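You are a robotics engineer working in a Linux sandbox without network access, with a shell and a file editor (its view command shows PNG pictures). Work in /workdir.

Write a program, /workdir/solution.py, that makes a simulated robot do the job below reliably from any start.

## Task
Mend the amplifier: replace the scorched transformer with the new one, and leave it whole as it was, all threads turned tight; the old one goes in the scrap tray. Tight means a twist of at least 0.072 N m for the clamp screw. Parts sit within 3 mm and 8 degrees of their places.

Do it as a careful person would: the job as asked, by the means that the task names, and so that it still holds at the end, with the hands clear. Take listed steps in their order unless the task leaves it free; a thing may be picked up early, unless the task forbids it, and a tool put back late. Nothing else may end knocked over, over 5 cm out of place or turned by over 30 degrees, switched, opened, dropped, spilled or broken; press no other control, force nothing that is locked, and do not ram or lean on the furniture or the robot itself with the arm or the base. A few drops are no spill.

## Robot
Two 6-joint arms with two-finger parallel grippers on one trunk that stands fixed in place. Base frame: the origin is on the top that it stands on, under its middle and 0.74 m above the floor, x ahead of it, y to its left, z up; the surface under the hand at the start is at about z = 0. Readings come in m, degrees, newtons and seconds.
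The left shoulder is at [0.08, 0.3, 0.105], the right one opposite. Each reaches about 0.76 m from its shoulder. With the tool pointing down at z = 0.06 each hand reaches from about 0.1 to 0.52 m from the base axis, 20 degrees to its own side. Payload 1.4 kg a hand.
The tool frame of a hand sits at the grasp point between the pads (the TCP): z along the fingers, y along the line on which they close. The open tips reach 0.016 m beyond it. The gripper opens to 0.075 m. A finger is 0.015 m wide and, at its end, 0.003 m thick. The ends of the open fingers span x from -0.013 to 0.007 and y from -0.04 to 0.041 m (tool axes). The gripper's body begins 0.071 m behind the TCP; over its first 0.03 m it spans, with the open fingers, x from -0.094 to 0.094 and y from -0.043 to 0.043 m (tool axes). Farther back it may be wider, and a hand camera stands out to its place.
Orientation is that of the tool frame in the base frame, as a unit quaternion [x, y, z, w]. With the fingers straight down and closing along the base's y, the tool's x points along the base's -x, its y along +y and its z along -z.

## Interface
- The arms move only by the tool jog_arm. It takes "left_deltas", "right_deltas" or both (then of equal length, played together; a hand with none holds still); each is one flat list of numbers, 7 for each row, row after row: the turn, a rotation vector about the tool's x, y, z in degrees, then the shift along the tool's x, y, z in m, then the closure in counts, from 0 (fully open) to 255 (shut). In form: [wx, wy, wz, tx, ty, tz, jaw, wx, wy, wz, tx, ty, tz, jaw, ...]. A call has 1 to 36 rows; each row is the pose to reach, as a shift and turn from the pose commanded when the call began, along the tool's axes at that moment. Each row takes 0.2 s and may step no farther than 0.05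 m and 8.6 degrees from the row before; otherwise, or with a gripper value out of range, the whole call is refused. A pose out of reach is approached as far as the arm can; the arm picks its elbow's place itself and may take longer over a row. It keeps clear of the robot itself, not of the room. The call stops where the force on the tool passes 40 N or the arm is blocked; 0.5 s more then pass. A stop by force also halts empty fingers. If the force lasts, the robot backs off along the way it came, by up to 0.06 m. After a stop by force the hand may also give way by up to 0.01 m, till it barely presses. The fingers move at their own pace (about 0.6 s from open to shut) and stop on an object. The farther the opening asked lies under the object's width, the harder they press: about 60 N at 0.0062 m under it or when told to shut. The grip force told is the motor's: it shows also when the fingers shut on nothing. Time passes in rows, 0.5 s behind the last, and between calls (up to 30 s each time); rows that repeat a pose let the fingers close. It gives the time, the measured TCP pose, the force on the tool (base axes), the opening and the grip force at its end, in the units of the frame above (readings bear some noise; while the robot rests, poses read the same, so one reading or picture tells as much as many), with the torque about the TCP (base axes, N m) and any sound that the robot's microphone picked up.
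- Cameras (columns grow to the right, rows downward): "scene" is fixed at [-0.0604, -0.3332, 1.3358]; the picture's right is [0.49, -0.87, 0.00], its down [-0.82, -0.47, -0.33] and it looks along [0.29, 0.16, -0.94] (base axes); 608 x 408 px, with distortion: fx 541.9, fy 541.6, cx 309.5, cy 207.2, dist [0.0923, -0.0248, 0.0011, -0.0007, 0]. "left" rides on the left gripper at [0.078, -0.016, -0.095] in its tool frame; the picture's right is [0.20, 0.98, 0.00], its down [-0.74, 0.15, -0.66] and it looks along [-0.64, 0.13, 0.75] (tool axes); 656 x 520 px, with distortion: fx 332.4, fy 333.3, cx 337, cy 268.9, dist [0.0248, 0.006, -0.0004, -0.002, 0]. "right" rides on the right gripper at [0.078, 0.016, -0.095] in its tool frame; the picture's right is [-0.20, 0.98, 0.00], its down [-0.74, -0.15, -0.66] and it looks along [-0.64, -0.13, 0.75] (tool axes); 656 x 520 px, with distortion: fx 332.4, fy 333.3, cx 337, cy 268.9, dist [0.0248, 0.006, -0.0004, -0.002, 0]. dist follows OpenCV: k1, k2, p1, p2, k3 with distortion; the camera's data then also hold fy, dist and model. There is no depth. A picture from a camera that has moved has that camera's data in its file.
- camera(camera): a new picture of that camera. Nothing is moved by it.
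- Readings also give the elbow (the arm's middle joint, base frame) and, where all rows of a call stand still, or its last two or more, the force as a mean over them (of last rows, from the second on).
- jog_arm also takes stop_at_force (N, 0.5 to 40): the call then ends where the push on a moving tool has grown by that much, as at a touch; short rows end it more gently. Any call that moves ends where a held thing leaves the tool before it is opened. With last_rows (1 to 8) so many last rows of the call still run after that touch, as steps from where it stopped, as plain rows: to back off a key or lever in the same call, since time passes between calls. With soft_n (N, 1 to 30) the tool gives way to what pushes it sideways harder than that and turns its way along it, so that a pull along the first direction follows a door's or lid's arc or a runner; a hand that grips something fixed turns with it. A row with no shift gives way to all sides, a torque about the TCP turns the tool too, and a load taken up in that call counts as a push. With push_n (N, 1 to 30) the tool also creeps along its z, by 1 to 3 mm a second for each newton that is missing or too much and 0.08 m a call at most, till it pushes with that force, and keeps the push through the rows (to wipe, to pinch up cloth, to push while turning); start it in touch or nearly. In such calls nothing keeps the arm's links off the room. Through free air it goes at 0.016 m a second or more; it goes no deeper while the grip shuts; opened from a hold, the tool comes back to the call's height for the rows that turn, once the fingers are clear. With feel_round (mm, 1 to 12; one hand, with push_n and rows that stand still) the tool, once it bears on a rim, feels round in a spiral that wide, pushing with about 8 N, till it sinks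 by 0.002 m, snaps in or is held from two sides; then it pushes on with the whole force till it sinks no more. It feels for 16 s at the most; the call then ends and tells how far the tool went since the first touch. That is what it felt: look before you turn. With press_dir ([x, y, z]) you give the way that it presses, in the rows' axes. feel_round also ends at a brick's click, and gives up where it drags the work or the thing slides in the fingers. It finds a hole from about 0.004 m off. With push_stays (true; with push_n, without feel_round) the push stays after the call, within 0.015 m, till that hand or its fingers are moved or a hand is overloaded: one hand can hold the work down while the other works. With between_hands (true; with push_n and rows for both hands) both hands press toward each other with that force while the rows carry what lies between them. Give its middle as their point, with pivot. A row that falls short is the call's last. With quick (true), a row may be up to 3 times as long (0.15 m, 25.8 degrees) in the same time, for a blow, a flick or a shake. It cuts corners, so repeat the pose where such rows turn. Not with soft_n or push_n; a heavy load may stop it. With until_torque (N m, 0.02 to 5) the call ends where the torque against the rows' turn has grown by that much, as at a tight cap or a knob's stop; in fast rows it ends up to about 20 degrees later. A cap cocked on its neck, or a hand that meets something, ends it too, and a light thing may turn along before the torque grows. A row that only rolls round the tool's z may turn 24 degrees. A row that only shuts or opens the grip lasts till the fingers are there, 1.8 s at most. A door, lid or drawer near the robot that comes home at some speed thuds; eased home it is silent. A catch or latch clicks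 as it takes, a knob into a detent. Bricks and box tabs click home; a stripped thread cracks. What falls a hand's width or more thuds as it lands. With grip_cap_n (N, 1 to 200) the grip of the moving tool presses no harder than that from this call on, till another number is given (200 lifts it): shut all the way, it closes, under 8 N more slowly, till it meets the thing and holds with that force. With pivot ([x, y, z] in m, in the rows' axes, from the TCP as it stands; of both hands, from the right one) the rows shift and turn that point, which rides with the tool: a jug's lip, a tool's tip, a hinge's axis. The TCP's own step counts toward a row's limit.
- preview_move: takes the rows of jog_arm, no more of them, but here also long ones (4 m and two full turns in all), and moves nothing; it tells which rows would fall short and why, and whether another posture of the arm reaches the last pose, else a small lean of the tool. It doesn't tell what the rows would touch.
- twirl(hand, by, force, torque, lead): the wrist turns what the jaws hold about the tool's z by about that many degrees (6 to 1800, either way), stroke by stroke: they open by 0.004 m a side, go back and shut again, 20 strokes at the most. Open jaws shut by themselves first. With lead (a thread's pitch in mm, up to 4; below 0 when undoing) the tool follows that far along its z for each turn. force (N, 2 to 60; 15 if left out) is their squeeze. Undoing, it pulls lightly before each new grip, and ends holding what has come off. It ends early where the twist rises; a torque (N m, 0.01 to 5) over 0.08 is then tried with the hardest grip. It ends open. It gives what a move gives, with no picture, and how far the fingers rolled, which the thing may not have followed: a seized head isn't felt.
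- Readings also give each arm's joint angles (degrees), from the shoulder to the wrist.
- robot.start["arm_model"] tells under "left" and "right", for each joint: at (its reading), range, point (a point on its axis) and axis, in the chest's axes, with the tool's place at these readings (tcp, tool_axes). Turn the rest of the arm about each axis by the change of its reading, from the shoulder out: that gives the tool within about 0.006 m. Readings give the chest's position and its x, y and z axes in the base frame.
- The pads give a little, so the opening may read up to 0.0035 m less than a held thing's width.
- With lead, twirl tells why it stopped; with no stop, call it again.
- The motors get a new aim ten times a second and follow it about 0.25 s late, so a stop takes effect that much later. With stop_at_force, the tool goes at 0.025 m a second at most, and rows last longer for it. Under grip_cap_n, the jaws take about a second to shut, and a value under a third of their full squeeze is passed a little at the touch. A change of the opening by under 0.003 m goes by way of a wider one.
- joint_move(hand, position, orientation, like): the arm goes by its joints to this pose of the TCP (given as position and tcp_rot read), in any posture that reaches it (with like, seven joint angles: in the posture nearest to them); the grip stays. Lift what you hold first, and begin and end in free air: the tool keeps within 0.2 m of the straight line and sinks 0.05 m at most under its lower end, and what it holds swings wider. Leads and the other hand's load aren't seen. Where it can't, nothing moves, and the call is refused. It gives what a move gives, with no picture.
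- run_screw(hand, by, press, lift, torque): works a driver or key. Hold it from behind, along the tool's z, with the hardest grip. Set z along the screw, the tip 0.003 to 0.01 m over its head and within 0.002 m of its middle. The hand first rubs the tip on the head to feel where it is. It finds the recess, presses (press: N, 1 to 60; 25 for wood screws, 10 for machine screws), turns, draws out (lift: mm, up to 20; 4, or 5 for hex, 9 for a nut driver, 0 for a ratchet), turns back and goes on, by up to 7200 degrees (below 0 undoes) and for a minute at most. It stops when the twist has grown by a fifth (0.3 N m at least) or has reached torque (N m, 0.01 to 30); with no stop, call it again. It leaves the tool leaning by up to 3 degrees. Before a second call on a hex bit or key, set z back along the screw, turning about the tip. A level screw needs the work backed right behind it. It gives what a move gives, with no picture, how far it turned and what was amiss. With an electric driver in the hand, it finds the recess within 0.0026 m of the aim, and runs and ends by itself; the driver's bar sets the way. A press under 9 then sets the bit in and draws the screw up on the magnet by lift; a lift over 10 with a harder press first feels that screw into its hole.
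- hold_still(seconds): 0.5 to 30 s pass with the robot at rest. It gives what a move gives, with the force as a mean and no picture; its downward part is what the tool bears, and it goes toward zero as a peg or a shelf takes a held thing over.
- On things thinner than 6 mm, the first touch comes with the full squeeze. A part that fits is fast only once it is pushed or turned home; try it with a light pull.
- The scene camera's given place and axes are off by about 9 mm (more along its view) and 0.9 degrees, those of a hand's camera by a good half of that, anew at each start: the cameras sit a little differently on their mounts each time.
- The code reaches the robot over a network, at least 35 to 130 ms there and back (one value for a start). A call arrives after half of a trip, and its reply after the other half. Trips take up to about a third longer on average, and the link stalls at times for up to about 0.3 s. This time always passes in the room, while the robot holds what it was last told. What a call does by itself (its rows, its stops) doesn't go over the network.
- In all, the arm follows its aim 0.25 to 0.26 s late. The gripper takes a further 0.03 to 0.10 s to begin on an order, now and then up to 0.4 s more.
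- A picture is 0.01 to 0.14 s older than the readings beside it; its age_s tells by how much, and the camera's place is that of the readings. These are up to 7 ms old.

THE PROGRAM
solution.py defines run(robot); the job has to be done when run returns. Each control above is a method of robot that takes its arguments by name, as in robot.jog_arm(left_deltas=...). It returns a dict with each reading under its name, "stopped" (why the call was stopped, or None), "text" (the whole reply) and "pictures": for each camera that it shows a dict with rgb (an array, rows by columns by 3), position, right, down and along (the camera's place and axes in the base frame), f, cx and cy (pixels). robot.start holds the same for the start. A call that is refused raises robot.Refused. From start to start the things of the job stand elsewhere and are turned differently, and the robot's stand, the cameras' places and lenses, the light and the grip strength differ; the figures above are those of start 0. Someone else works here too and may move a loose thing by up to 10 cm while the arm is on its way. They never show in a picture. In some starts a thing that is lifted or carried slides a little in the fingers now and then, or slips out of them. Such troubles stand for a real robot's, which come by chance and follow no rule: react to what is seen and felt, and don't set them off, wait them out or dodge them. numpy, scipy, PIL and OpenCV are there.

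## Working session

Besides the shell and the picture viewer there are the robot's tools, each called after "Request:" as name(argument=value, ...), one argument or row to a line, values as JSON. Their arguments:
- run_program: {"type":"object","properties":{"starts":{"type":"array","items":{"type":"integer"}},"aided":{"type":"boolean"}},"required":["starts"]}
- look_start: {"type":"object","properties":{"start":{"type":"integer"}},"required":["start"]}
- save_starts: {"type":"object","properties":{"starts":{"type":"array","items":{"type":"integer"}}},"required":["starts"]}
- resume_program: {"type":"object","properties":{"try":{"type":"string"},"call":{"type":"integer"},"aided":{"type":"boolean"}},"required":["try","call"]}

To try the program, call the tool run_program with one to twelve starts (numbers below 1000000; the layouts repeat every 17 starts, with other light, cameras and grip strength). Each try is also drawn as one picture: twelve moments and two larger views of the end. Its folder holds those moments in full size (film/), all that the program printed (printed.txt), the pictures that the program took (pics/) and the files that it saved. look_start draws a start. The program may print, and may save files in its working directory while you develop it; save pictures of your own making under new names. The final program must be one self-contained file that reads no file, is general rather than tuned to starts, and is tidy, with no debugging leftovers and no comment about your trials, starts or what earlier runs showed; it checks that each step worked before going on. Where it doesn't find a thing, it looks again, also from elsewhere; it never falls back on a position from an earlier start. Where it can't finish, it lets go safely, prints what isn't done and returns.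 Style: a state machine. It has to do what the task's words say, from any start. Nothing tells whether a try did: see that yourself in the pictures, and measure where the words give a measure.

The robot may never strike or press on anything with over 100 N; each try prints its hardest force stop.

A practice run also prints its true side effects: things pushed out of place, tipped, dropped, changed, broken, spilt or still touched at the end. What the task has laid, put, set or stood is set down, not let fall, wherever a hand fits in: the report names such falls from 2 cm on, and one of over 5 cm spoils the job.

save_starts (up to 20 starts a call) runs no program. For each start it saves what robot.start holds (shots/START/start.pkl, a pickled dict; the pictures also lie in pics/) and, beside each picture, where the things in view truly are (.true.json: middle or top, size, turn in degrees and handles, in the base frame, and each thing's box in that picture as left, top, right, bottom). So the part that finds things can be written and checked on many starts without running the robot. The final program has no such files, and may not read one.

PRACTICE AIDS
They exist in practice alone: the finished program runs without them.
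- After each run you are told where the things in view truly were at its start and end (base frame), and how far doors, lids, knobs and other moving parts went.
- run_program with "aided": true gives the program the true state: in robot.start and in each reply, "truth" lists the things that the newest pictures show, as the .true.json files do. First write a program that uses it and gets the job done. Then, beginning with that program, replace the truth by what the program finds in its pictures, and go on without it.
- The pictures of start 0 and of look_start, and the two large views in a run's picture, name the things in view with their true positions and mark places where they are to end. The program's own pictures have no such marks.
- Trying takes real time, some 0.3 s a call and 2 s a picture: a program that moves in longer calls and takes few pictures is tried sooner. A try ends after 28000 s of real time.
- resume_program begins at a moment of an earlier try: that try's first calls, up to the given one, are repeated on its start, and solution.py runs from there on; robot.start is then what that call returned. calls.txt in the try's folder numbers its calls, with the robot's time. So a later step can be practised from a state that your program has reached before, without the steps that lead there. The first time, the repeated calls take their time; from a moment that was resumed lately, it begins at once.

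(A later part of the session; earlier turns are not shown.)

Request:
run_program(
  starts=[114,115,116,117,118,119,120,121,122,123,124,125],
)

```text
start 114: the program ran to its end; ended at 441 s after 313 calls; force stops 0; side effects: none; picture: runs/043_start114/film.png
truly, at the start (base frame, m): amplifier chassis middle [0.283, -0.189, 0.031], turned -47.0 degrees; new transformer middle [0.366, -0.454, 0.024], turned -141.0 degrees; clamp disc middle [0.253, -0.168, 0.053], turned -47.0 degrees; scorched transformer middle [0.259, -0.175, 0.037], turned -47.0 degrees; yellow test lead middle [0.37, 0.27, 0.003]; red test lead middle [0.369, 0.38, 0.003]; yellow plug middle [0.246, 0.297, 0.007], turned -90.0 degrees; red plug middle [0.256, 0.353, 0.007], turned -90.0 degrees; yellow plug middle [0.246, 0.243, 0.007], turned -90.0 degrees; red plug middle [0.256, 0.407, 0.007], turned -90.0 degrees; spares board middle [0.346, -0.471, 0.011], turned -86.0 degrees; leaflet middle [0.618, -0.234, 0.133], turned -92.0 degrees; scrap tray middle [0.37, 0.088, 0.015], turned -94.0 degrees; cross screwdriver middle [0.35, -0.533, 0.024], turned 4.0 degrees; yellow polishing cloth middle [0.569, 0.56, 0.017], its own corners [[0.551, 0.566, 0.001], [0.525, 0.49, 0.001], [0.629, 0.551, 0.001], [0.66, 0.613, 0.001]], 22% lying open; drive drum middle [0.08, -0.495, 0.013], turned -86.0 degrees
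truly, at the end (base frame, m): amplifier chassis middle [0.283, -0.189, 0.031], turned -47.0 degrees; new transformer middle [0.26, -0.175, 0.037], turned -47.0 degrees; clamp disc middle [0.253, -0.169, 0.053], turned -48.0 degrees; scorched transformer middle [0.345, 0.095, 0.019], turned -112.0 degrees; red test lead middle [0.369, 0.38, 0.003]; red plug middle [0.256, 0.407, 0.007], turned -90.0 degrees; red plug middle [0.256, 0.353, 0.007], turned -90.0 degrees; yellow plug middle [0.246, 0.297, 0.007], turned -90.0 degrees; yellow test lead middle [0.37, 0.27, 0.003]; spares board middle [0.346, -0.471, 0.011], turned -86.0 degrees; yellow plug middle [0.246, 0.243, 0.007], turned -90.0 degrees; cross screwdriver middle [0.35, -0.533, 0.024], turned 4.0 degrees; leaflet middle [0.618, -0.234, 0.133], turned -92.0 degrees; yellow polishing cloth middle [0.569, 0.56, 0.017], its own corners [[0.551, 0.566, 0.001], [0.525, 0.49, 0.001], [0.629, 0.551, 0.001], [0.66, 0.613, 0.001]], 22% lying open; drive drum middle [0.08, -0.495, 0.013], turned -86.0 degrees; folded blue t-shirt middle [0.239, 0.738, 0.029], turned -89.0 degrees
The clamp screw went in by 5.25 turns, to 0.25 N m.
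The amplifier is mended.

start 115: the program ran to its end; ended at 428 s after 336 calls; force stops 0; side effects: none; picture: runs/043_start115/film.png
truly, at the start (base frame, m): amplifier chassis middle [0.417, -0.204, 0.031], turned -91.0 degrees; clamp disc middle [0.41, -0.169, 0.053], turned -91.0 degrees; clamp screw middle [0.41, -0.169, 0.052], turned -91.0 degrees; scorched transformer middle [0.41, -0.178, 0.037], turned -91.0 degrees; scrap top [0.373, 0.118, 0.004], turned -72.0 degrees; yellow test lead middle [0.37, 0.27, 0.003]; red test lead middle [0.369, 0.38, 0.003]; yellow plug middle [0.246, 0.297, 0.007], turned -90.0 degrees; red plug middle [0.256, 0.353, 0.007], turned -90.0 degrees; yellow plug middle [0.246, 0.243, 0.007], turned -90.0 degrees; scrap tray middle [0.373, 0.118, 0.015], turned -72.0 degrees; spares board middle [0.34, -0.48, 0.011], turned -93.0 degrees; leaflet middle [0.625, -0.188, 0.133], turned -89.0 degrees; cross screwdriver middle [0.337, -0.542, 0.024], turned -3.0 degrees; yellow polishing cloth middle [0.569, 0.56, 0.017], its own corners [[0.551, 0.566, 0.001], [0.525, 0.49, 0.001], [0.629, 0.551, 0.001], [0.66, 0.613, 0.001]], 22% lying open; drive drum middle [0.08, -0.495, 0.013], turned -86.0 degrees
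truly, at the end (base frame, m): amplifier chassis middle [0.417, -0.204, 0.031], turned -91.0 degrees; new transformer middle [0.264, -0.288, 0.015], turned 146.0 degrees; clamp disc middle [0.37, -0.107, 0.029], turned -91.0 degrees; clamp screw middle [0.37, -0.107, 0.034], turned 95.0 degrees; scorched transformer middle [0.409, -0.178, 0.037], turned -90.0 degrees; scrap top [0.374, 0.12, 0.004], turned -72.0 degrees; red test lead middle [0.369, 0.38, 0.003]; red plug middle [0.256, 0.353, 0.007], turned -90.0 degrees; yellow plug middle [0.246, 0.297, 0.007], turned -90.0 degrees; yellow test lead middle [0.37, 0.27, 0.003]; spares board middle [0.34, -0.48, 0.011], turned -93.0 degrees; yellow plug middle [0.246, 0.243, 0.007], turned -90.0 degrees; cross screwdriver middle [0.337, -0.542, 0.024], turned -3.0 degrees; yellow polishing cloth middle [0.569, 0.56, 0.017], its own corners [[0.551, 0.566, 0.001], [0.525, 0.49, 0.001], [0.629, 0.551, 0.001], [0.66, 0.613, 0.001]], 22% lying open; drive drum middle [0.08, -0.495, 0.013], turned -86.0 degrees; leaflet middle [0.625, -0.188, 0.133], turned -89.0 degrees
While trying to lift the clamp disc off: the load has slipped out of the fingers.
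While trying to lay the scorched transformer in the scrap tray: the hand doesn't get where it should.
While trying to lay the scorched transformer in the scrap tray: the hand doesn't get where it should.
While trying to lay the scorched transformer in the scrap tray: the hand doesn't get where it should.
While trying to lay the scorched transformer in the scrap tray: the hand doesn't get where it should.
While trying to lay the scorched transformer in the scrap tray: the hand doesn't get where it should.
While trying to lay the scorched transformer in the scrap tray: the hand doesn't get where it should.
While trying to lay the scorched transformer in the scrap tray: the hand doesn't get where it should.
Not done: lay the scorched transformer in the scrap tray; pick up the new transformer; plug the new transformer in; pick the clamp disc up again; put the clamp disc back; turn the clamp screw tight.

start 116: the program ran to its end; ended at 465 s after 318 calls; force stops 0; side effects: none; picture: runs/043_start116/film.png
truly, at the start (base frame, m): amplifier chassis middle [0.235, -0.146, 0.031], turned -84.0 degrees; new transformer middle [0.414, -0.293, 0.018], turned 93.0 degrees; clamp disc middle [0.223, -0.112, 0.053], turned -84.0 degrees; clamp screw middle [0.223, -0.112, 0.052], turned -84.0 degrees; scorched transformer middle [0.224, -0.122, 0.037], turned -84.0 degrees; scrap top [0.299, 0.094, 0.004], turned -88.0 degrees; yellow test lead middle [0.32, 0.32, 0.003]; red test lead middle [0.319, 0.43, 0.003]; spares board middle [0.305, -0.428, 0.011], turned -86.0 degrees; cross screwdriver middle [0.309, -0.49, 0.024], turned 4.0 degrees; leaflet middle [0.566, -0.108, 0.133], turned -90.0 degrees; scrap tray middle [0.299, 0.094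, 0.015], turned -88.0 degrees; blue test lead middle [0.319, -0.61, 0.003]; yellow polishing cloth middle [0.519, 0.61, 0.017], its own corners [[0.501, 0.616, 0.001], [0.475, 0.54, 0.001], [0.579, 0.601, 0.001], [0.61, 0.663, 0.001]], 22% lying open; blue plug middle [0.196, -0.583, 0.007], turned -90.0 degrees; blue plug middle [0.196, -0.637, 0.007], turned -90.0 degrees
truly, at the end (base frame, m): amplifier chassis middle [0.235, -0.146, 0.031], turned -84.0 degrees; new transformer middle [0.224, -0.121, 0.037], turned -84.0 degrees; clamp disc middle [0.224, -0.112, 0.053], turned -84.0 degrees; clamp screw middle [0.223, -0.112, 0.052], turned 7.0 degrees; scorched transformer middle [0.274, 0.097, 0.019], turned -105.0 degrees; scrap top [0.299, 0.094, 0.004], turned -88.0 degrees; red test lead middle [0.319, 0.43, 0.003]; yellow test lead middle [0.32, 0.32, 0.003]; spares board middle [0.305, -0.428, 0.011], turned -86.0 degrees; cross screwdriver middle [0.309, -0.49, 0.024], turned 4.0 degrees; yellow polishing cloth middle [0.519, 0.61, 0.017], its own corners [[0.501, 0.616, 0.001], [0.475, 0.54, 0.001], [0.579, 0.601, 0.001], [0.61, 0.663, 0.001]], 22% lying open; leaflet middle [0.566, -0.108, 0.133], turned -90.0 degrees; blue test lead middle [0.319, -0.61, 0.003]; scrap tray middle [0.299, 0.094, 0.015], turned -88.0 degrees; drive drum middle [0.03, -0.445, 0.013], turned -86.0 degrees
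The clamp screw went in by 5.28 turns, to 0.32 N m.
The amplifier is mended.

start 117: the program ran to its end; ended at 483 s after 332 calls; force stops 0; side effects: none; picture: runs/043_start117/film.png
truly, at the start (base frame, m): amplifier chassis middle [0.353, -0.117, 0.031], turned -102.0 degrees; new transformer middle [0.372, -0.327, 0.024], turned 41.0 degrees; clamp disc middle [0.353, -0.082, 0.053], turned -102.0 degrees; clamp screw middle [0.353, -0.082, 0.052], turned -102.0 degrees; scorched transformer middle [0.351, -0.091, 0.037], turned -102.0 degrees; scrap top [0.311, 0.161, 0.004], turned -66.0 degrees; yellow test lead middle [0.32, 0.32, 0.003]; spares board middle [0.322, -0.413, 0.011], turned -86.0 degrees; red test lead middle [0.319, 0.43, 0.003]; scrap tray middle [0.311, 0.161, 0.015], turned -66.0 degrees; cross screwdriver middle [0.326, -0.475, 0.024], turned 4.0 degrees; leaflet middle [0.591, -0.18, 0.133], turned -90.0 degrees; yellow plug middle [0.196, 0.293, 0.007], turned -90.0 degrees; yellow plug middle [0.196, 0.347, 0.007], turned -90.0 degrees; blue test lead middle [0.319, -0.61, 0.003]; yellow polishing cloth middle [0.519, 0.61, 0.017], its own corners [[0.501, 0.616, 0.001], [0.475, 0.54, 0.001], [0.579, 0.601, 0.001], [0.61, 0.663, 0.001]], 22% lying open
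truly, at the end (base frame, m): amplifier chassis middle [0.353, -0.117, 0.031], turned -102.0 degrees; new transformer middle [0.351, -0.091, 0.037], turned -102.0 degrees; clamp disc middle [0.353, -0.082, 0.053], turned -103.0 degrees; clamp screw middle [0.353, -0.081, 0.052], turned -45.0 degrees; scorched transformer middle [0.274, 0.15, 0.019], turned -104.0 degrees; scrap top [0.311, 0.161, 0.004], turned -66.0 degrees; red test lead middle [0.319, 0.43, 0.003]; yellow test lead middle [0.32, 0.32, 0.003]; spares board middle [0.322, -0.413, 0.011], turned -86.0 degrees; red plug middle [0.206, 0.403, 0.007], turned -90.0 degrees; yellow plug middle [0.196, 0.347, 0.007], turned -90.0 degrees; cross screwdriver middle [0.326, -0.475, 0.024], turned 4.0 degrees; yellow plug middle [0.196, 0.293, 0.007], turned -90.0 degrees; yellow polishing cloth middle [0.519, 0.61, 0.017], its own corners [[0.501, 0.616, 0.001], [0.475, 0.54, 0.001], [0.579, 0.601, 0.001], [0.61, 0.663, 0.001]], 22% lying open; scrap tray middle [0.311, 0.161, 0.015], turned -66.0 degrees; leaflet middle [0.591, -0.18, 0.133], turned -90.0 degrees
The clamp screw went in by 5.33 turns, to 0.23 N m.
The amplifier is mended.

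start 118: the program ran to its end; ended at 490 s after 332 calls; force stops 0; side effects: none; picture: runs/043_start118/film.png
truly, at the start (base frame, m): amplifier chassis middle [0.256, -0.128, 0.031], turned -113.0 degrees; new transformer middle [0.395, -0.398, 0.024], turned 143.0 degrees; clamp disc middle [0.262, -0.093, 0.053], turned -113.0 degrees; scorched transformer middle [0.259, -0.102, 0.037], turned -113.0 degrees; scrap top [0.334, 0.155, 0.004], turned -86.0 degrees; yellow test lead middle [0.32, 0.32, 0.003]; red test lead middle [0.319, 0.43, 0.003]; scrap tray middle [0.334, 0.155, 0.015], turned -86.0 degrees; spares board middle [0.297, -0.417, 0.011], turned -96.0 degrees; leaflet middle [0.566, -0.158, 0.133], turned -89.0 degrees; yellow plug middle [0.196, 0.293, 0.007], turned -90.0 degrees; yellow plug middle [0.196, 0.347, 0.007], turned -90.0 degrees; cross screwdriver middle [0.291, -0.479, 0.024], turned -6.0 degrees; red plug middle [0.206, 0.403, 0.007], turned -90.0 degrees; blue test lead middle [0.319, -0.61, 0.003]; yellow polishing cloth middle [0.519, 0.61, 0.017], its own corners [[0.501, 0.616, 0.001], [0.475, 0.54, 0.001], [0.579, 0.601, 0.001], [0.61, 0.663, 0.001]], 22% lying open
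truly, at the end (base frame, m): amplifier chassis middle [0.256, -0.128, 0.031], turned -113.0 degrees; new transformer middle [0.259, -0.102, 0.037], turned -113.0 degrees; clamp disc middle [0.262, -0.094, 0.053], turned -114.0 degrees; scorched transformer middle [0.308, 0.158, 0.019], turned -106.0 degrees; red test lead middle [0.319, 0.43, 0.003]; yellow test lead middle [0.32, 0.32, 0.003]; spares board middle [0.297, -0.417, 0.011], turned -96.0 degrees; red plug middle [0.206, 0.403, 0.007], turned -90.0 degrees; yellow plug middle [0.196, 0.347, 0.007], turned -90.0 degrees; cross screwdriver middle [0.291, -0.479, 0.024], turned -6.0 degrees; leaflet middle [0.566, -0.158, 0.133], turned -89.0 degrees; yellow polishing cloth middle [0.519, 0.61, 0.017], its own corners [[0.501, 0.616, 0.001], [0.475, 0.54, 0.001], [0.579, 0.601, 0.001], [0.61, 0.663, 0.001]], 22% lying open; scrap tray middle [0.334, 0.155, 0.015], turned -86.0 degrees; blue plug middle [0.196, -0.583, 0.007], turned -90.0 degrees; blue test lead middle [0.319, -0.61, 0.003]; drive drum middle [0.03, -0.445, 0.013], turned -86.0 degrees
The clamp screw went in by 5.26 turns, to 0.14 N m.
The amplifier is mended.

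start 119: the program ran to its end; ended at 475 s after 312 calls; force stops 0; side effects: none; picture: runs/043_start119/film.png
truly, at the start (base frame, m): amplifier chassis middle [0.282, -0.186, 0.031], turned -115.0 degrees; new transformer middle [0.473, -0.357, 0.022], turned 156.0 degrees; clamp disc middle [0.289, -0.151, 0.053], turned -115.0 degrees; scorched transformer middle [0.285, -0.159, 0.037], turned -115.0 degrees; scrap top [0.337, 0.085, 0.004], turned -82.0 degrees; yellow test lead middle [0.37, 0.27, 0.003]; red test lead middle [0.369, 0.38, 0.003]; yellow plug middle [0.246, 0.297, 0.007], turned -90.0 degrees; red plug middle [0.256, 0.353, 0.007], turned -90.0 degrees; spares board middle [0.37, -0.46, 0.011], turned -90.0 degrees; red plug middle [0.256, 0.407, 0.007], turned -90.0 degrees; leaflet middle [0.63, -0.195, 0.133], turned -90.0 degrees; cross screwdriver middle [0.37, -0.522, 0.024], turned 0.0 degrees; scrap tray middle [0.337, 0.085, 0.015], turned -82.0 degrees; yellow polishing cloth middle [0.569, 0.56, 0.017], its own corners [[0.551, 0.566, 0.001], [0.525, 0.49, 0.001], [0.629, 0.551, 0.001], [0.66, 0.613, 0.001]], 22% lying open; blue test lead middle [0.369, -0.66, 0.003]
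truly, at the end (base frame, m): amplifier chassis middle [0.282, -0.186, 0.031], turned -115.0 degrees; new transformer middle [0.286, -0.16, 0.037], turned -115.0 degrees; clamp disc middle [0.29, -0.152, 0.053], turned -115.0 degrees; clamp screw middle [0.289, -0.151, 0.052], turned -41.0 degrees; scorched transformer middle [0.313, 0.087, 0.019], turned -110.0 degrees; red test lead middle [0.369, 0.38, 0.003]; red plug middle [0.256, 0.407, 0.007], turned -90.0 degrees; red plug middle [0.256, 0.353, 0.007], turned -90.0 degrees; yellow plug middle [0.246, 0.297, 0.007], turned -90.0 degrees; yellow test lead middle [0.37, 0.27, 0.003]; spares board middle [0.37, -0.46, 0.011], turned -90.0 degrees; cross screwdriver middle [0.37, -0.522, 0.024], turned 0.0 degrees; yellow polishing cloth middle [0.569, 0.56, 0.017], its own corners [[0.551, 0.566, 0.001], [0.525, 0.49, 0.001], [0.629, 0.551, 0.001], [0.66, 0.613, 0.001]], 22% lying open; drive drum middle [0.08, -0.495, 0.013], turned -86.0 degrees; leaflet middle [0.63, -0.195, 0.133], turned -90.0 degrees; scrap tray middle [0.337, 0.085, 0.015], turned -82.0 degrees
The clamp screw went in by 5.30 turns, to 0.25 N m.
The amplifier is mended.

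start 120: the program ran to its end; ended at 526 s after 343 calls; force stops 0; side effects: none; picture: runs/043_start120/film.png
truly, at the start (base frame, m): amplifier chassis middle [0.283, -0.12, 0.031], turned -86.0 degrees; new transformer middle [0.366, -0.371, 0.024], turned -11.0 degrees; clamp disc middle [0.272, -0.086, 0.053], turned -86.0 degrees; clamp screw middle [0.272, -0.086, 0.052], turned -86.0 degrees; scorched transformer middle [0.273, -0.095, 0.037], turned -86.0 degrees; scrap top [0.293, 0.129, 0.004], turned -91.0 degrees; yellow test lead middle [0.32, 0.32, 0.003]; spares board middle [0.32, -0.387, 0.011], turned -90.0 degrees; red test lead middle [0.319, 0.43, 0.003]; cross screwdriver middle [0.32, -0.449, 0.024], turned 0.0 degrees; yellow plug middle [0.196, 0.293, 0.007], turned -90.0 degrees; scrap tray middle [0.293, 0.129, 0.015], turned -91.0 degrees; leaflet middle [0.58, -0.145, 0.133], turned -90.0 degrees; yellow plug middle [0.196, 0.347, 0.007], turned -90.0 degrees; blue test lead middle [0.319, -0.61, 0.003]; yellow polishing cloth middle [0.519, 0.61, 0.017], its own corners [[0.501, 0.616, 0.001], [0.475, 0.54, 0.001], [0.579, 0.601, 0.001], [0.61, 0.663, 0.001]], 22% lying open
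truly, at the end (base frame, m): amplifier chassis middle [0.283, -0.12, 0.031], turned -86.0 degrees; new transformer middle [0.274, -0.095, 0.037], turned -86.0 degrees; clamp disc middle [0.272, -0.086, 0.053], turned -86.0 degrees; clamp screw middle [0.272, -0.085, 0.052], turned 28.0 degrees; scorched transformer middle [0.33, 0.121, 0.019], turned -103.0 degrees; scrap top [0.293, 0.129, 0.004], turned -91.0 degrees; red test lead middle [0.319, 0.43, 0.003]; spares board middle [0.32, -0.387, 0.011], turned -90.0 degrees; yellow test lead middle [0.32, 0.32, 0.003]; cross screwdriver middle [0.32, -0.449, 0.024], turned 0.0 degrees; yellow plug middle [0.196, 0.347, 0.007], turned -90.0 degrees; yellow polishing cloth middle [0.519, 0.61, 0.017], its own corners [[0.501, 0.616, 0.001], [0.475, 0.54, 0.001], [0.579, 0.601, 0.001], [0.61, 0.663, 0.001]], 22% lying open; leaflet middle [0.58, -0.145, 0.133], turned -90.0 degrees; scrap tray middle [0.293, 0.129, 0.015], turned -91.0 degrees; blue test lead middle [0.319, -0.61, 0.003]; drive drum middle [0.03, -0.445, 0.013], turned -86.0 degrees
While trying to lay the scorched transformer in the scrap tray: the scrap tray is not to be seen.
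While trying to lay the scorched transformer in the scrap tray: the scrap tray is not to be seen.
The clamp screw went in by 5.29 turns, to 0.10 N m.
The amplifier is mended.

start 121: the program ran to its end; ended at 502 s after 327 calls; force stops 0; side effects: none; picture: runs/043_start121/film.png
truly, at the start (base frame, m): amplifier chassis middle [0.286, -0.178, 0.031], turned -110.0 degrees; new transformer middle [0.383, -0.405, 0.024], turned 23.0 degrees; clamp disc middle [0.291, -0.143, 0.053], turned -110.0 degrees; scorched transformer middle [0.288, -0.152, 0.037], turned -110.0 degrees; yellow test lead middle [0.37, 0.27, 0.003]; red test lead middle [0.369, 0.38, 0.003]; yellow plug middle [0.246, 0.297, 0.007], turned -90.0 degrees; yellow plug middle [0.246, 0.243, 0.007], turned -90.0 degrees; spares board middle [0.344, -0.461, 0.011], turned -85.0 degrees; scrap tray middle [0.369, 0.107, 0.015], turned -116.0 degrees; leaflet middle [0.623, -0.167, 0.133], turned -92.0 degrees; cross screwdriver middle [0.35, -0.523, 0.024], turned 5.0 degrees; yellow polishing cloth middle [0.569, 0.56, 0.017], its own corners [[0.551, 0.566, 0.001], [0.525, 0.49, 0.001], [0.629, 0.551, 0.001], [0.66, 0.613, 0.001]], 22% lying open; blue test lead middle [0.369, -0.66, 0.003]; drive drum middle [0.08, -0.495, 0.013], turned -86.0 degrees
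truly, at the end (base frame, m): amplifier chassis middle [0.287, -0.178, 0.031], turned -110.0 degrees; new transformer middle [0.287, -0.151, 0.037], turned -109.0 degrees; clamp disc middle [0.291, -0.143, 0.053], turned -110.0 degrees; clamp screw middle [0.291, -0.142, 0.052], turned -46.0 degrees; red test lead middle [0.369, 0.38, 0.003]; yellow plug middle [0.246, 0.297, 0.007], turned -90.0 degrees; yellow test lead middle [0.37, 0.27, 0.003]; spares board middle [0.344, -0.461, 0.011], turned -85.0 degrees; yellow plug middle [0.246, 0.243, 0.007], turned -90.0 degrees; cross screwdriver middle [0.35, -0.523, 0.024], turned 5.0 degrees; yellow polishing cloth middle [0.569, 0.56, 0.017], its own corners [[0.551, 0.566, 0.001], [0.525, 0.49, 0.001], [0.629, 0.551, 0.001], [0.66, 0.613, 0.001]], 22% lying open; drive drum middle [0.08, -0.495, 0.013], turned -86.0 degrees; scrap tray middle [0.369, 0.107, 0.015], turned -116.0 degrees; leaflet middle [0.623, -0.167, 0.133], turned -92.0 degrees; blue plug middle [0.246, -0.633, 0.007], turned -90.0 degrees; blue test lead middle [0.369, -0.66, 0.003]
The clamp screw went in by 5.19 turns, to 0.29 N m.
The amplifier is mended.

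start 122: the program ran to its end; ended at 505 s after 350 calls; force stops 0; side effects: none; picture: runs/043_start122/film.png
truly, at the start (base frame, m): amplifier chassis middle [0.358, -0.105, 0.031], turned -92.0 degrees; new transformer middle [0.37, -0.339, 0.02], turned 38.0 degrees; clamp disc middle [0.351, -0.07, 0.053], turned -92.0 degrees; scorched transformer middle [0.351, -0.08, 0.037], turned -92.0 degrees; scrap top [0.277, 0.143, 0.004], turned -88.0 degrees; yellow test lead middle [0.32, 0.32, 0.003]; red test lead middle [0.319, 0.43, 0.003]; spares board middle [0.295, -0.45, 0.011], turned -92.0 degrees; yellow plug middle [0.196, 0.293, 0.007], turned -90.0 degrees; scrap tray middle [0.277, 0.143, 0.015], turned -88.0 degrees; cross screwdriver middle [0.293, -0.512, 0.024], turned -2.0 degrees; leaflet middle [0.579, -0.099, 0.133], turned -94.0 degrees; red plug middle [0.206, 0.457, 0.007], turned -90.0 degrees; blue test lead middle [0.319, -0.61, 0.003]; yellow polishing cloth middle [0.519, 0.61, 0.017], its own corners [[0.501, 0.616, 0.001], [0.475, 0.54, 0.001], [0.579, 0.601, 0.001], [0.61, 0.663, 0.001]], 22% lying open; blue plug middle [0.196, -0.583, 0.007], turned -90.0 degrees
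truly, at the end (base frame, m): amplifier chassis middle [0.358, -0.105, 0.031], turned -92.0 degrees; new transformer middle [0.351, -0.08, 0.037], turned -92.0 degrees; clamp disc middle [0.351, -0.07, 0.053], turned -92.0 degrees; scorched transformer middle [0.313, 0.14, 0.019], turned -103.0 degrees; scrap top [0.277, 0.143, 0.004], turned -88.0 degrees; red test lead middle [0.319, 0.43, 0.003]; yellow test lead middle [0.32, 0.32, 0.003]; yellow plug middle [0.196, 0.347, 0.007], turned -90.0 degrees; spares board middle [0.295, -0.45, 0.011], turned -92.0 degrees; yellow plug middle [0.196, 0.293, 0.007], turned -90.0 degrees; cross screwdriver middle [0.293, -0.512, 0.024], turned -2.0 degrees; yellow polishing cloth middle [0.519, 0.61, 0.017], its own corners [[0.501, 0.616, 0.001], [0.475, 0.54, 0.001], [0.579, 0.601, 0.001], [0.61, 0.663, 0.001]], 22% lying open; scrap tray middle [0.277, 0.143, 0.015], turned -88.0 degrees; drive drum middle [0.03, -0.445, 0.013], turned -86.0 degrees; leaflet middle [0.579, -0.099, 0.133], turned -94.0 degrees; blue test lead middle [0.319, -0.61, 0.003]
The clamp screw went in by 5.32 turns, to 0.16 N m.
The amplifier is mended.

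start 123: the program ran to its end; ended at 527 s after 361 calls; force stops 0; side effects: none; picture: runs/043_start123/film.png
truly, at the start (base frame, m): amplifier chassis middle [0.268, -0.073, 0.031], turned -43.0 degrees; new transformer middle [0.412, -0.305, 0.024], turned 11.0 degrees; clamp disc middle [0.237, -0.055, 0.053], turned -43.0 degrees; scorched transformer middle [0.244, -0.061, 0.037], turned -43.0 degrees; scrap top [0.365, 0.206, 0.004], turned -99.0 degrees; spares board middle [0.371, -0.352, 0.011], turned -95.0 degrees; yellow test lead middle [0.37, 0.37, 0.003]; scrap tray middle [0.365, 0.206, 0.015], turned -99.0 degrees; cross screwdriver middle [0.366, -0.414, 0.024], turned -5.0 degrees; yellow plug middle [0.246, 0.343, 0.007], turned -90.0 degrees; yellow plug middle [0.246, 0.397, 0.007], turned -90.0 degrees; red test lead middle [0.369, 0.48, 0.003]; red plug middle [0.256, 0.453, 0.007], turned -90.0 degrees; red plug middle [0.256, 0.507, 0.007], turned -90.0 degrees; blue test lead middle [0.369, -0.56, 0.003]; leaflet middle [0.638, -0.076, 0.133], turned -88.0 degrees
truly, at the end (base frame, m): amplifier chassis middle [0.268, -0.073, 0.031], turned -43.0 degrees; new transformer middle [0.245, -0.06, 0.037], turned -44.0 degrees; clamp disc middle [0.238, -0.054, 0.053], turned -36.0 degrees; scorched transformer middle [0.327, 0.203, 0.019], turned -105.0 degrees; scrap top [0.365, 0.206, 0.004], turned -99.0 degrees; yellow test lead middle [0.37, 0.37, 0.003]; red test lead middle [0.369, 0.48, 0.003]; spares board middle [0.371, -0.352, 0.011], turned -95.0 degrees; yellow plug middle [0.246, 0.397, 0.007], turned -90.0 degrees; red plug middle [0.256, 0.453, 0.007], turned -90.0 degrees; cross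 screwdriver middle [0.366, -0.414, 0.024], turned -5.0 degrees; yellow plug middle [0.246, 0.343, 0.007], turned -90.0 degrees; red plug middle [0.256, 0.507, 0.007], turned -90.0 degrees; scrap tray middle [0.365, 0.206, 0.015], turned -99.0 degrees; drive drum middle [0.08, -0.395, 0.013], turned -86.0 degrees; blue test lead middle [0.369, -0.56, 0.003]
While trying to put the clamp disc back: the load has slipped out of the fingers.
While trying to put the clamp disc back: the load has slipped out of the fingers.
The clamp screw went in by 5.29 turns, to 0.21 N m.
The amplifier is mended.

start 124: the program ran to its end; ended at 466 s after 305 calls; force stops 0; side effects: none; picture: runs/043_start124/film.png
truly, at the start (base frame, m): amplifier chassis middle [0.25, -0.175, 0.031], turned -91.0 degrees; new transformer middle [0.394, -0.34, 0.024], turned 91.0 degrees; clamp disc middle [0.243, -0.14, 0.053], turned -91.0 degrees; scorched transformer middle [0.242, -0.149, 0.037], turned -91.0 degrees; yellow test lead middle [0.37, 0.27, 0.003]; red test lead middle [0.369, 0.38, 0.003]; yellow plug middle [0.246, 0.297, 0.007], turned -90.0 degrees; spares board middle [0.368, -0.442, 0.011], turned -87.0 degrees; red plug middle [0.256, 0.353, 0.007], turned -90.0 degrees; yellow plug middle [0.246, 0.243, 0.007], turned -90.0 degrees; red plug middle [0.256, 0.407, 0.007], turned -90.0 degrees; cross screwdriver middle [0.372, -0.504, 0.024], turned 3.0 degrees; leaflet middle [0.63, -0.195, 0.133], turned -90.0 degrees; scrap tray middle [0.381, 0.079, 0.015], turned -69.0 degrees; yellow polishing cloth middle [0.569, 0.56, 0.017], its own corners [[0.551, 0.566, 0.001], [0.525, 0.49, 0.001], [0.629, 0.551, 0.001], [0.66, 0.613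, 0.001]], 22% lying open; blue test lead middle [0.369, -0.66, 0.003]
truly, at the end (base frame, m): amplifier chassis middle [0.25, -0.175, 0.031], turned -92.0 degrees; new transformer middle [0.243, -0.15, 0.037], turned -92.0 degrees; clamp disc middle [0.243, -0.14, 0.053], turned -92.0 degrees; scorched transformer middle [0.412, 0.086, 0.019], turned -115.0 degrees; red test lead middle [0.369, 0.38, 0.003]; red plug middle [0.256, 0.407, 0.007], turned -90.0 degrees; red plug middle [0.256, 0.353, 0.007], turned -90.0 degrees; spares board middle [0.368, -0.442, 0.011], turned -87.0 degrees; yellow plug middle [0.246, 0.297, 0.007], turned -90.0 degrees; yellow test lead middle [0.37, 0.27, 0.003]; cross screwdriver middle [0.372, -0.504, 0.024], turned 3.0 degrees; yellow polishing cloth middle [0.569, 0.56, 0.017], its own corners [[0.551, 0.566, 0.001], [0.525, 0.49, 0.001], [0.629, 0.551, 0.001], [0.66, 0.613, 0.001]], 22% lying open; drive drum middle [0.08, -0.495, 0.013], turned -86.0 degrees; leaflet middle [0.63, -0.195, 0.133], turned -90.0 degrees; folded blue t-shirt middle [0.239, 0.738, 0.029], turned -89.0 degrees; scrap tray middle [0.381, 0.079, 0.015], turned -69.0 degrees
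The clamp screw went in by 5.30 turns, to 0.22 N m.
The amplifier is mended.

start 125: the program ran to its end; ended at 480 s after 333 calls; force stops 0; side effects: none; picture: runs/043_start125/film.png
truly, at the start (base frame, m): amplifier chassis middle [0.296, -0.241, 0.031], turned -81.0 degrees; new transformer middle [0.331, -0.515, 0.024], turned -41.0 degrees; clamp disc middle [0.283, -0.208, 0.053], turned -81.0 degrees; scorched transformer middle [0.284, -0.217, 0.037], turned -81.0 degrees; scrap top [0.284, 0.028, 0.004], turned -85.0 degrees; leaflet middle [0.53, -0.245, 0.133], turned -90.0 degrees; red test lead middle [0.269, 0.33, 0.003]; yellow test lead middle [0.27, 0.22, 0.003]; yellow polishing cloth middle [0.469, 0.51, 0.017], its own corners [[0.451, 0.516, 0.001], [0.425, 0.44, 0.001], [0.529, 0.501, 0.001], [0.56, 0.563, 0.001]], 22% lying open; spares board middle [0.274, -0.529, 0.011], turned -93.0 degrees; scrap tray middle [0.284, 0.028, 0.015], turned -85.0 degrees; cross screwdriver middle [0.271, -0.591, 0.024], turned -3.0 degrees; blue test lead middle [0.269, -0.71, 0.003]
truly, at the end (base frame, m): amplifier chassis middle [0.296, -0.241, 0.031], turned -81.0 degrees; new transformer middle [0.285, -0.217, 0.037], turned -81.0 degrees; clamp disc middle [0.284, -0.208, 0.053], turned -82.0 degrees; clamp screw middle [0.283, -0.208, 0.052], turned 27.0 degrees; scorched transformer middle [0.259, 0.03, 0.019], turned -109.0 degrees; red test lead middle [0.269, 0.33, 0.003]; yellow polishing cloth middle [0.469, 0.51, 0.017], its own corners [[0.451, 0.516, 0.001], [0.425, 0.44, 0.001], [0.529, 0.501, 0.001], [0.56, 0.563, 0.001]], 22% lying open; leaflet middle [0.53, -0.245, 0.133], turned -90.0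 degrees; yellow test lead middle [0.27, 0.22, 0.003]; spares board middle [0.274, -0.529, 0.011], turned -93.0 degrees; cross screwdriver middle [0.271, -0.591, 0.024], turned -3.0 degrees; scrap tray middle [0.284, 0.028, 0.015], turned -85.0 degrees; grey cloth tray middle [0.475, 0.74, 0.015], turned -90.0 degrees; blue test lead middle [0.269, -0.71, 0.003]; drive drum middle [-0.02, -0.545, 0.013], turned -86.0 degrees; blue plug middle [0.146, -0.683, 0.007], turned -90.0 degrees
While trying to plug the new transformer in: the load has slipped out of the fingers.
The clamp screw went in by 5.23 turns, to 0.20 N m.
The amplifier is mended.
```

View /workdir/runs/043_start115/film.png

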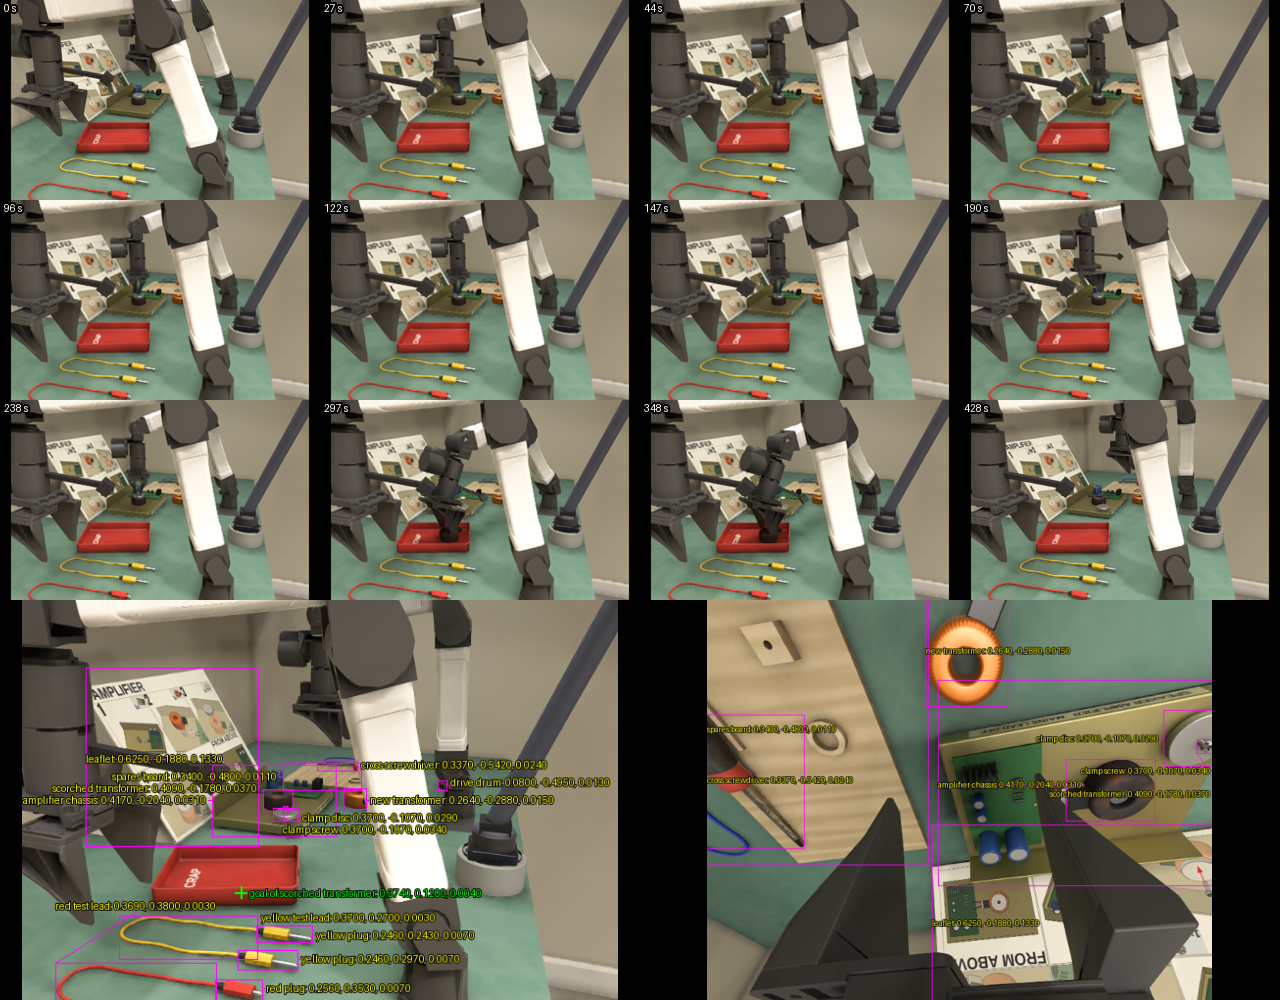

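```bash
cd /workdir && ls runs/043_start115 runs/043_start115/pics | head -150 && cut -c1-200 runs/043_start115/calls.txt | sed -n 130,345p; cat devlib.py; cat mk ev sec; cat explib.py
```

```text
runs/043_start115:
calls.txt
film
film.png
pics
printed.txt
solution.py

runs/043_start115/pics:
000_left.json
000_left.png
000_right.json
000_right.png
000_scene.json
000_scene.png
005_right.json
005_right.png
008_right.json
008_right.png
010_right.json
010_right.png
013_right.json
013_right.png
015_right.json
015_right.png
016_right.json
016_right.png
020_right.json
020_right.png
022_right.json
022_right.png
027_right.json
027_right.png
029_right.json
029_right.png
031_right.json
031_right.png
038_right.json
038_right.png
041_right.json
041_right.png
047_right.json
047_right.png
049_right.json
049_right.png
052_right.json
052_right.png
054_right.json
054_right.png
060_right.json
060_right.png
062_right.json
062_right.png
069_right.json
069_right.png
071_right.json
071_right.png
074_right.json
074_right.png
080_right.json
080_right.png
083_right.json
083_right.png
089_right.json
089_right.png
091_right.json
091_right.png
094_right.json
094_right.png
100_right.json
100_right.png
102_right.json
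102_right.png
109_right.json
109_right.png
111_right.json
111_right.png
113_right.json
113_right.png
119_right.json
119_right.png
121_right.json
121_right.png
127_right.json
127_right.png
129_right.json
129_right.png
138_right.json
138_right.png
140_right.json
140_right.png
143_right.json
143_right.png
145_right.json
145_right.png
147_right.json
147_right.png
153_right.json
153_right.png
155_right.json
155_right.png
158_right.json
158_right.png
161_right.json
161_right.png
163_right.json
163_right.png
169_right.json
169_right.png
171_right.json
171_right.png
173_right.json
173_right.png
179_right.json
179_right.png
181_right.json
181_right.png
183_right.json
183_right.png
185_right.json
185_right.png
194_right.json
194_right.png
196_right.json
196_right.png
198_right.json
198_right.png
200_right.json
200_right.png
203_right.json
203_right.png
206_right.json
206_right.png
208_right.json
208_right.png
210_right.json
210_right.png
213_right.json
213_right.png
216_right.json
216_right.png
220_right.json
220_right.png
222_right.json
222_right.png
224_right.json
224_right.png
226_right.json
226_right.png
231_right.json
130 197.4 s jog_arm
131 198.8 s jog_arm
132 198.9 s camera
133 201.8 s jog_arm
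134 201.9 s camera
135 203.2 s jog_arm
136 203.3 s camera
137 204.6 s jog_arm
138 209.0 s jog_arm
139 210.0 s jog_arm
140 212.6 s jog_arm
141 212.8 s camera
142 213.8 s jog_arm
143 214.1 s camera
144 215.2 s jog_arm
145 215.3 s camera
146 216.4 s jog_arm
147 221.9 s jog_arm
148 223.0 s jog_arm
149 225.6 s jog_arm
150 225.7 s camera
151 226.8 s jog_arm
152 226.9 s camera
153 227.9 s jog_arm
154 228.0 s camera
155 229.1 s jog_arm
156 229.3 s camera
157 230.7 s jog_arm
158 236.2 s jog_arm
159 237.7 s jog_arm
160 238.7 s jog_arm
161 239.9 s jog_arm
162 242.9 s jog_arm
163 244.2 s jog_arm
164 244.3 s camera
165 245.6 s jog_arm
166 245.7 s camera
167 247.5 s jog_arm
168 247.7 s camera
169 248.9 s jog_arm
170 249.1 s camera
171 250.8 s jog_arm
172 250.9 s camera
173 252.0 s jog_arm
174 253.7 s jog_arm
175 253.8 s camera
176 255.6 s jog_arm
177 255.7 s camera
178 257.5 s jog_arm
179 257.6 s camera
180 258.7 s jog_arm
181 260.1 s jog_arm
182 260.3 s camera
183 261.6 s jog_arm
184 263.8 s jog_arm
185 263.9 s camera
186 267.9 s jog_arm
187 268.9 s jog_arm
188 269.1 s camera
189 271.1 s jog_arm
190 271.2 s camera
191 273.7 s jog_arm
192 273.8 s camera
193 276.1 s jog_arm
194 276.3 s camera
195 279.2 s jog_arm
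196 282.1 s jog_arm
197 285.9 s jog_arm
198 286.2 s camera
199 289.1 s jog_arm
200 289.2 s camera
201 291.1 s jog_arm
202 291.2 s camera
203 292.5 s jog_arm
204 292.6 s camera
205 294.0 s jog_arm
206 294.1 s camera
207 295.6 s jog_arm
208 295.7 s camera
209 297.0 s jog_arm
210 297.1 s camera
211 298.6 s jog_arm
212 298.7 s camera
213 301.9 s jog_arm
214 303.4 s jog_arm
215 303.5 s camera
216 306.3 s jog_arm
217 306.4 s camera
218 308.3 s jog_arm
219 308.5 s camera
220 309.9 s jog_arm
221 310.0 s camera
222 311.2 s jog_arm
223 311.3 s camera
224 312.7 s jog_arm
225 312.9 s camera
226 314.0 s jog_arm
227 314.1 s camera
228 315.7 s jog_arm
229 315.8 s camera
230 319.2 s jog_arm
231 320.8 s jog_arm
232 320.9 s camera
233 323.9 s jog_arm
234 324.0 s camera
235 325.9 s jog_arm
236 326.0 s camera
237 327.2 s jog_arm
238 327.3 s camera
239 328.7 s jog_arm
240 328.8 s camera
241 330.2 s jog_arm
242 330.3 s camera
243 331.7 s jog_arm
244 331.8 s camera
245 333.3 s jog_arm
246 333.4 s camera
247 336.9 s jog_arm
248 338.1 s jog_arm
249 338.2 s camera
250 341.0 s jog_arm
251 341.1 s camera
252 343.1 s jog_arm
253 343.2 s camera
254 344.5 s jog_arm
255 344.6 s camera
256 346.0 s jog_arm
257 346.2 s camera
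258 347.5 s jog_arm
259 347.7 s camera
260 349.0 s jog_arm
261 349.1 s camera
262 350.5 s jog_arm
263 350.6 s camera
264 353.9 s jog_arm
265 355.4 s jog_arm
266 355.5 s camera
267 358.2 s jog_arm
268 358.4 s camera
269 360.2 s jog_arm
270 360.4 s camera
271 361.7 s jog_arm
272 361.8 s camera
273 363.1 s jog_arm
274 363.5 s camera
275 364.9 s jog_arm
276 365.0 s camera
277 366.5 s jog_arm
278 366.6 s camera
279 368.1 s jog_arm
280 368.3 s camera
281 371.9 s jog_arm
282 373.4 s jog_arm
283 373.5 s camera
284 376.2 s jog_arm
285 376.3 s camera
286 378.3 s jog_arm
287 378.4 s camera
288 379.6 s jog_arm
289 379.7 s camera
290 381.4 s jog_arm
291 381.6 s camera
292 382.9 s jog_arm
293 383.0 s camera
294 384.3 s jog_arm
295 384.4 s camera
296 385.8 s jog_arm
297 385.9 s camera
298 389.1 s jog_arm
299 390.5 s jog_arm
300 390.6 s camera
301 393.4 s jog_arm
302 393.5 s camera
303 395.5 s jog_arm
304 395.6 s camera
305 396.9 s jog_arm
306 397.0 s camera
307 398.4 s jog_arm
308 398.5 s camera
309 399.7 s jog_arm
310 399.9 s camera
311 401.3 s jog_arm
312 401.5 s camera
313 402.9 s jog_arm
314 403.1 s camera
315 405.0 s jog_arm
316 408.6 s jog_arm
317 408.8 s camera
318 411.2 s jog_arm
319 411.3 s camera
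320 412.7 s jog_arm
321 412.8 s camera
322 414.1 s jog_arm
323 414.3 s camera
324 415.7 s jog_arm
325 415.8 s camera
326 417.1 s jog_arm
327 417.2 s camera
328 418.4 s jog_arm
329 418.6 s camera
330 419.9 s jog_arm
331 420.0 s camera
332 421.3 s jog_arm
333 422.3 s jog_arm
334 423.7 s jog_arm
335 424.8 s jog_arm
336 428.2 s jog_arm


import pickle, os, json, time, sys, traceback
np.set_printoptions(precision=1, suppress=True, linewidth=220)
LOGF = open('log.txt', 'w')
def log(*a): print(*a, file=LOGF, flush=True)
SC = np.array([1e3]*3+[57.296]*3)
def P6(p): return None if p is None else np.r_[p.p*1e3, p.tilt/DEG, p.yaw/DEG]
class Spy:
    def __init__(self, robot, calls=0):
        self.r, self.calls, self.start, self.Refused, self.truth = robot, calls, robot.start, robot.Refused, None
    def __getattr__(self, name):
        def f(**kw):
            self.calls += 1
            try: r = getattr(self.r, name)(**kw)
            except self.Refused as e:
                log(self.calls, 'REFUSED', e); raise
            self.truth = r.get('truth', self.truth); self.last = r
            if name != 'camera':
                d = kw.get('right_deltas', [0]*7); o = {k: v for k, v in kw.items() if 'deltas' not in k and k != 'press_dir'}
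                log(f"  {self.calls} t{r['time_s']:.0f} rows {len(d)//7} {o or ''} F", np.array(r.get('right_mean force', r['right_ft_force'])), 'Tz', r['right_torque'][2], 'w', round(r['right_width']*1e3,1), r['right_gripper_force'], (r['stopped'] or '')[:70], *[l for l in r['text'].split('\n') if any(w in l.lower() for w in ('sound', 'click', 'thud', 'crack', 'heard'))])
            return r
        return f
def pack(v):
    if isinstance(v, Pose): return ('P', v.p, v.R)
    if isinstance(v, Thing): return ('T', v.name)
    return ('V', [] if isinstance(v, list) else v)
NAMES = ('amplifier', 'tray', 'disc', 'old', 'new')
def dump(job, name):
    d = dict(calls=job.robot.calls, arm={k: pack(getattr(job.arm, k)) for k in ('state','doubt','jaw','held_width','q','play','mount')},
             job={k: pack(v) for k, v in job.__dict__.items() if k not in NAMES + ('robot', 'arm')}, places={k: pack(getattr(job, k).place) for k in NAMES},
             start={k: v for k, v in job.robot.start.items()})
    pickle.dump(d, open(name, 'wb'))
def undump(robot, path):
    d = pickle.load(open(path, 'rb')); spy = Spy(robot, d['calls']); spy.start = d['start']; job = Job(spy)
    un = lambda v: Pose(v[1], v[2]) if v[0] == 'P' else [getattr(job, k) for k in NAMES if getattr(job, k).name == v[1]][0] if v[0] == 'T' else v[1]
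    for k, v in d['arm'].items(): setattr(job.arm, k, un(v))
    for k, v in d['job'].items(): setattr(job, k, un(v))
    if hasattr(job, 'strokes_in'): job.screwed_in = min(job.strokes_in, 10) * np.pi
    for k, v in d['places'].items(): getattr(job, k).place = un(v)
    job.arm.note(spy.hold_still(seconds=.5)); return job
def wrapm(cls, name, after):
    inner = getattr(cls, name)
    def f(self, *a, **k):
        r = inner(self, *a, **k); after(self, r, *a); return r
    setattr(cls, name, f)
def wrap_state(st):
    inner = getattr(Job, st.name.lower())
    def f(self):
        log('==', st.name, 'call', self.robot.calls, time.strftime('%H:%M:%S')); dump(self, f'job_{self.robot.calls}.pkl')
        if STOP_AT == st.name: return State.DONE
        try: return inner(self)
        except Trouble as e:
            log('!! TROUBLE', e, [f'{x.name}:{x.lineno}' for x in traceback.extract_tb(e.__traceback__)][1:]); raise
    setattr(Job, st.name.lower(), f)
STOP_AT = None
for st in list(State)[:-1]: wrap_state(st)
NOTES, PICS = [], []
wrapm(Arm, 'take_picture', lambda s, r: PICS.append(r))
wrapm(Thing, 'track', lambda s, r, p, g, *a: NOTES.append(f"{s.name[:3]} {r.hits}/{r.shown} {r.pose.minus(g)*SC}" if r else s.name[:3]+' -'))
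wrapm(Thing, 'search', lambda s, r, p: NOTES.append(f"SEARCH {s.name[:3]} " + (f"{r.hits}/{r.shown} {P6(r.pose)}" if r else '-')))
wrapm(Arm, 'find_mount', lambda s, r, p: log('mount', r, s.mount.p*1e3))
wrapm(Job, 'choose_grasp', lambda s, r, *a: log('grasp', r and (round(np.degrees(np.arctan2(-r.R[0,1], r.R[1,1]))), round(180-r.tilt/DEG))))
wrapm(Job, 'choose_tray_spot', lambda s, r: log('spot', P6(r), round(s.comfort(s.tray.place@r@s.in_hand.inv, s.old),2)))
wrapm(Job, 'touch_disc', lambda s, r: log('TIP', round(s.tip*1e3,2), 'offsets', s.arm.state[:6]/DEG))
wrapm(Job, 'stroke', lambda s, r, w, *q: log('STROKE', round(w/DEG), r, round(s.screwed_in/DEG), [(t['name'][6:], t['centre'][2], t['yaw']) for t in (s.robot.truth or []) if 'clamp' in t['name']]))
def after_look(s, r, *wanted):
    p = PICS.pop(); A = s.amplifier.place or Pose()
    text = f" L{s.robot.calls} tip {(A.inv@s.arm.pose)([0,0,s.tip])*1e3} " + ' | '.join(NOTES); NOTES.clear()
    if s.held:
        text += f" HELD in {s.in_hand.p*1e3} at {P6(A.inv@s.held.place)}"
    for th in ([s.held] if s.held else []) + [w for w in wanted if isinstance(w, Part)]:
        for t in s.robot.truth or []:
            if t['name'] == th.name: text += f" TRUE {np.array(t['centre'])*1e3} {t['tilt']} {t['yaw']}"
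    log(text)
    pickle.dump(dict(focus=p.focus, centre=p.centre, dist=p.dist, hidden=cv2.imencode('.png', p.hidden)[1], cam=(p.camera.p,p.camera.R), hand=(s.arm.pose.p,s.arm.pose.R), chassis=(A.p,A.R), opening=s.arm.opening,
        places={k: pack(getattr(s, k).place) for k in NAMES}, held=s.held and s.held.name, truth=s.robot.truth, call=s.robot.calls), open(f'k{s.robot.calls:03d}.pkl','wb'))
def with_camera(self, c): self.camera = c; return self
Picture.with_camera = with_camera
wrapm(Job, 'look', after_look)
def run(robot):
    Job(Spy(robot)).run()
cat core.py shapes.py things.py arm.py job.py devlib.py exp.py > solution.py
#!/bin/sh
# events of a run
grep -E "^==|TROUBLE|^DROP|^grasp|SEARCH|^spot|REFUSED|thud" runs/$1/log.txt | sed -E 's/^ L([0-9]+) tip [^]]*\]/L\1/; s/  +/ /g; s/\[ /[/g; s/ call ([0-9]+) .*/ \1/; s/amp [0-9]+\/[0-9]+ \[[^]]*\] \|//' | awk '/^==/{printf "%s ", $0; next} {print}' | cut -c1-${2:-240}
#!/bin/sh
# usage: sec run_dir FROM_STATE TO_STATE
awk -v a="== $2" -v b="== $3" 'index($0,a)==1{p=1} index($0,b)==1&&p{exit} p' runs/$1/log.txt | sed "s/{'stop_at_force': 15}/s15/; s/  */ /g; s/\[ /[/g; s/ \]/]/g; s/-0\. /0 /g; s/ 0\. / 0 /g" | cut -c1-${4:-260}
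import glob
def dropper(job, part, heights, stop):
    global MOST_VISITS, STOP_AT
    MOST_VISITS, STOP_AT = 12, stop
    inner = Job.travel; heights = list(heights)
    def travel(self, goal):
        if self.held is part and heights:
            h = heights.pop(0) * MM
            self.arm.move(self.arm.within_reach(self.arm.pose.raised(self.taken_from.p[2] + h - (self.arm.pose @ self.in_hand).p[2])))
            self.arm.open(FULL_OPENING); log('DROP', h)
            raise Trouble('dropped')
        inner(self, goal)
    Job.travel = travel
def resume(robot, run, state):
    call = [l.split()[3] for l in open(f'/workdir/runs/{run}/log.txt') if l.startswith('== ' + state)][0]
    return undump(robot, f'/workdir/runs/{run}/job_{call}.pkl')
def hop_dropper(job, shares, stop):
    global MOST_VISITS, STOP_AT
    MOST_VISITS, STOP_AT = 14, stop
    inner = Job.travel; shares = list(shares)
    def travel(self, goal):
        if self.held is self.disc and shares:
            f = shares.pop(0); A = self.amplifier.place
            inner(self, self.hand_for(A @ level([-.062 * f, -.042 * f, .05], (A.inv @ self.disc.place).yaw)))
            self.arm.open(FULL_OPENING); self.robot.camera(camera='right')
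            T = {t['name']: t for t in self.robot.truth}; c = T.get('amplifier chassis')
            C = level([*c['centre'][:2], 0], c['yaw'] * DEG) @ level([-.035, -.008, 0])
            log('DROP', f, *[(k[6:], C.inv(T[k]['centre']) * 1e3, T[k]['tilt']) for k in ('clamp disc', 'clamp screw') if k in T])
            raise Trouble('dropped')
        inner(self, goal)
    Job.travel = travel
```

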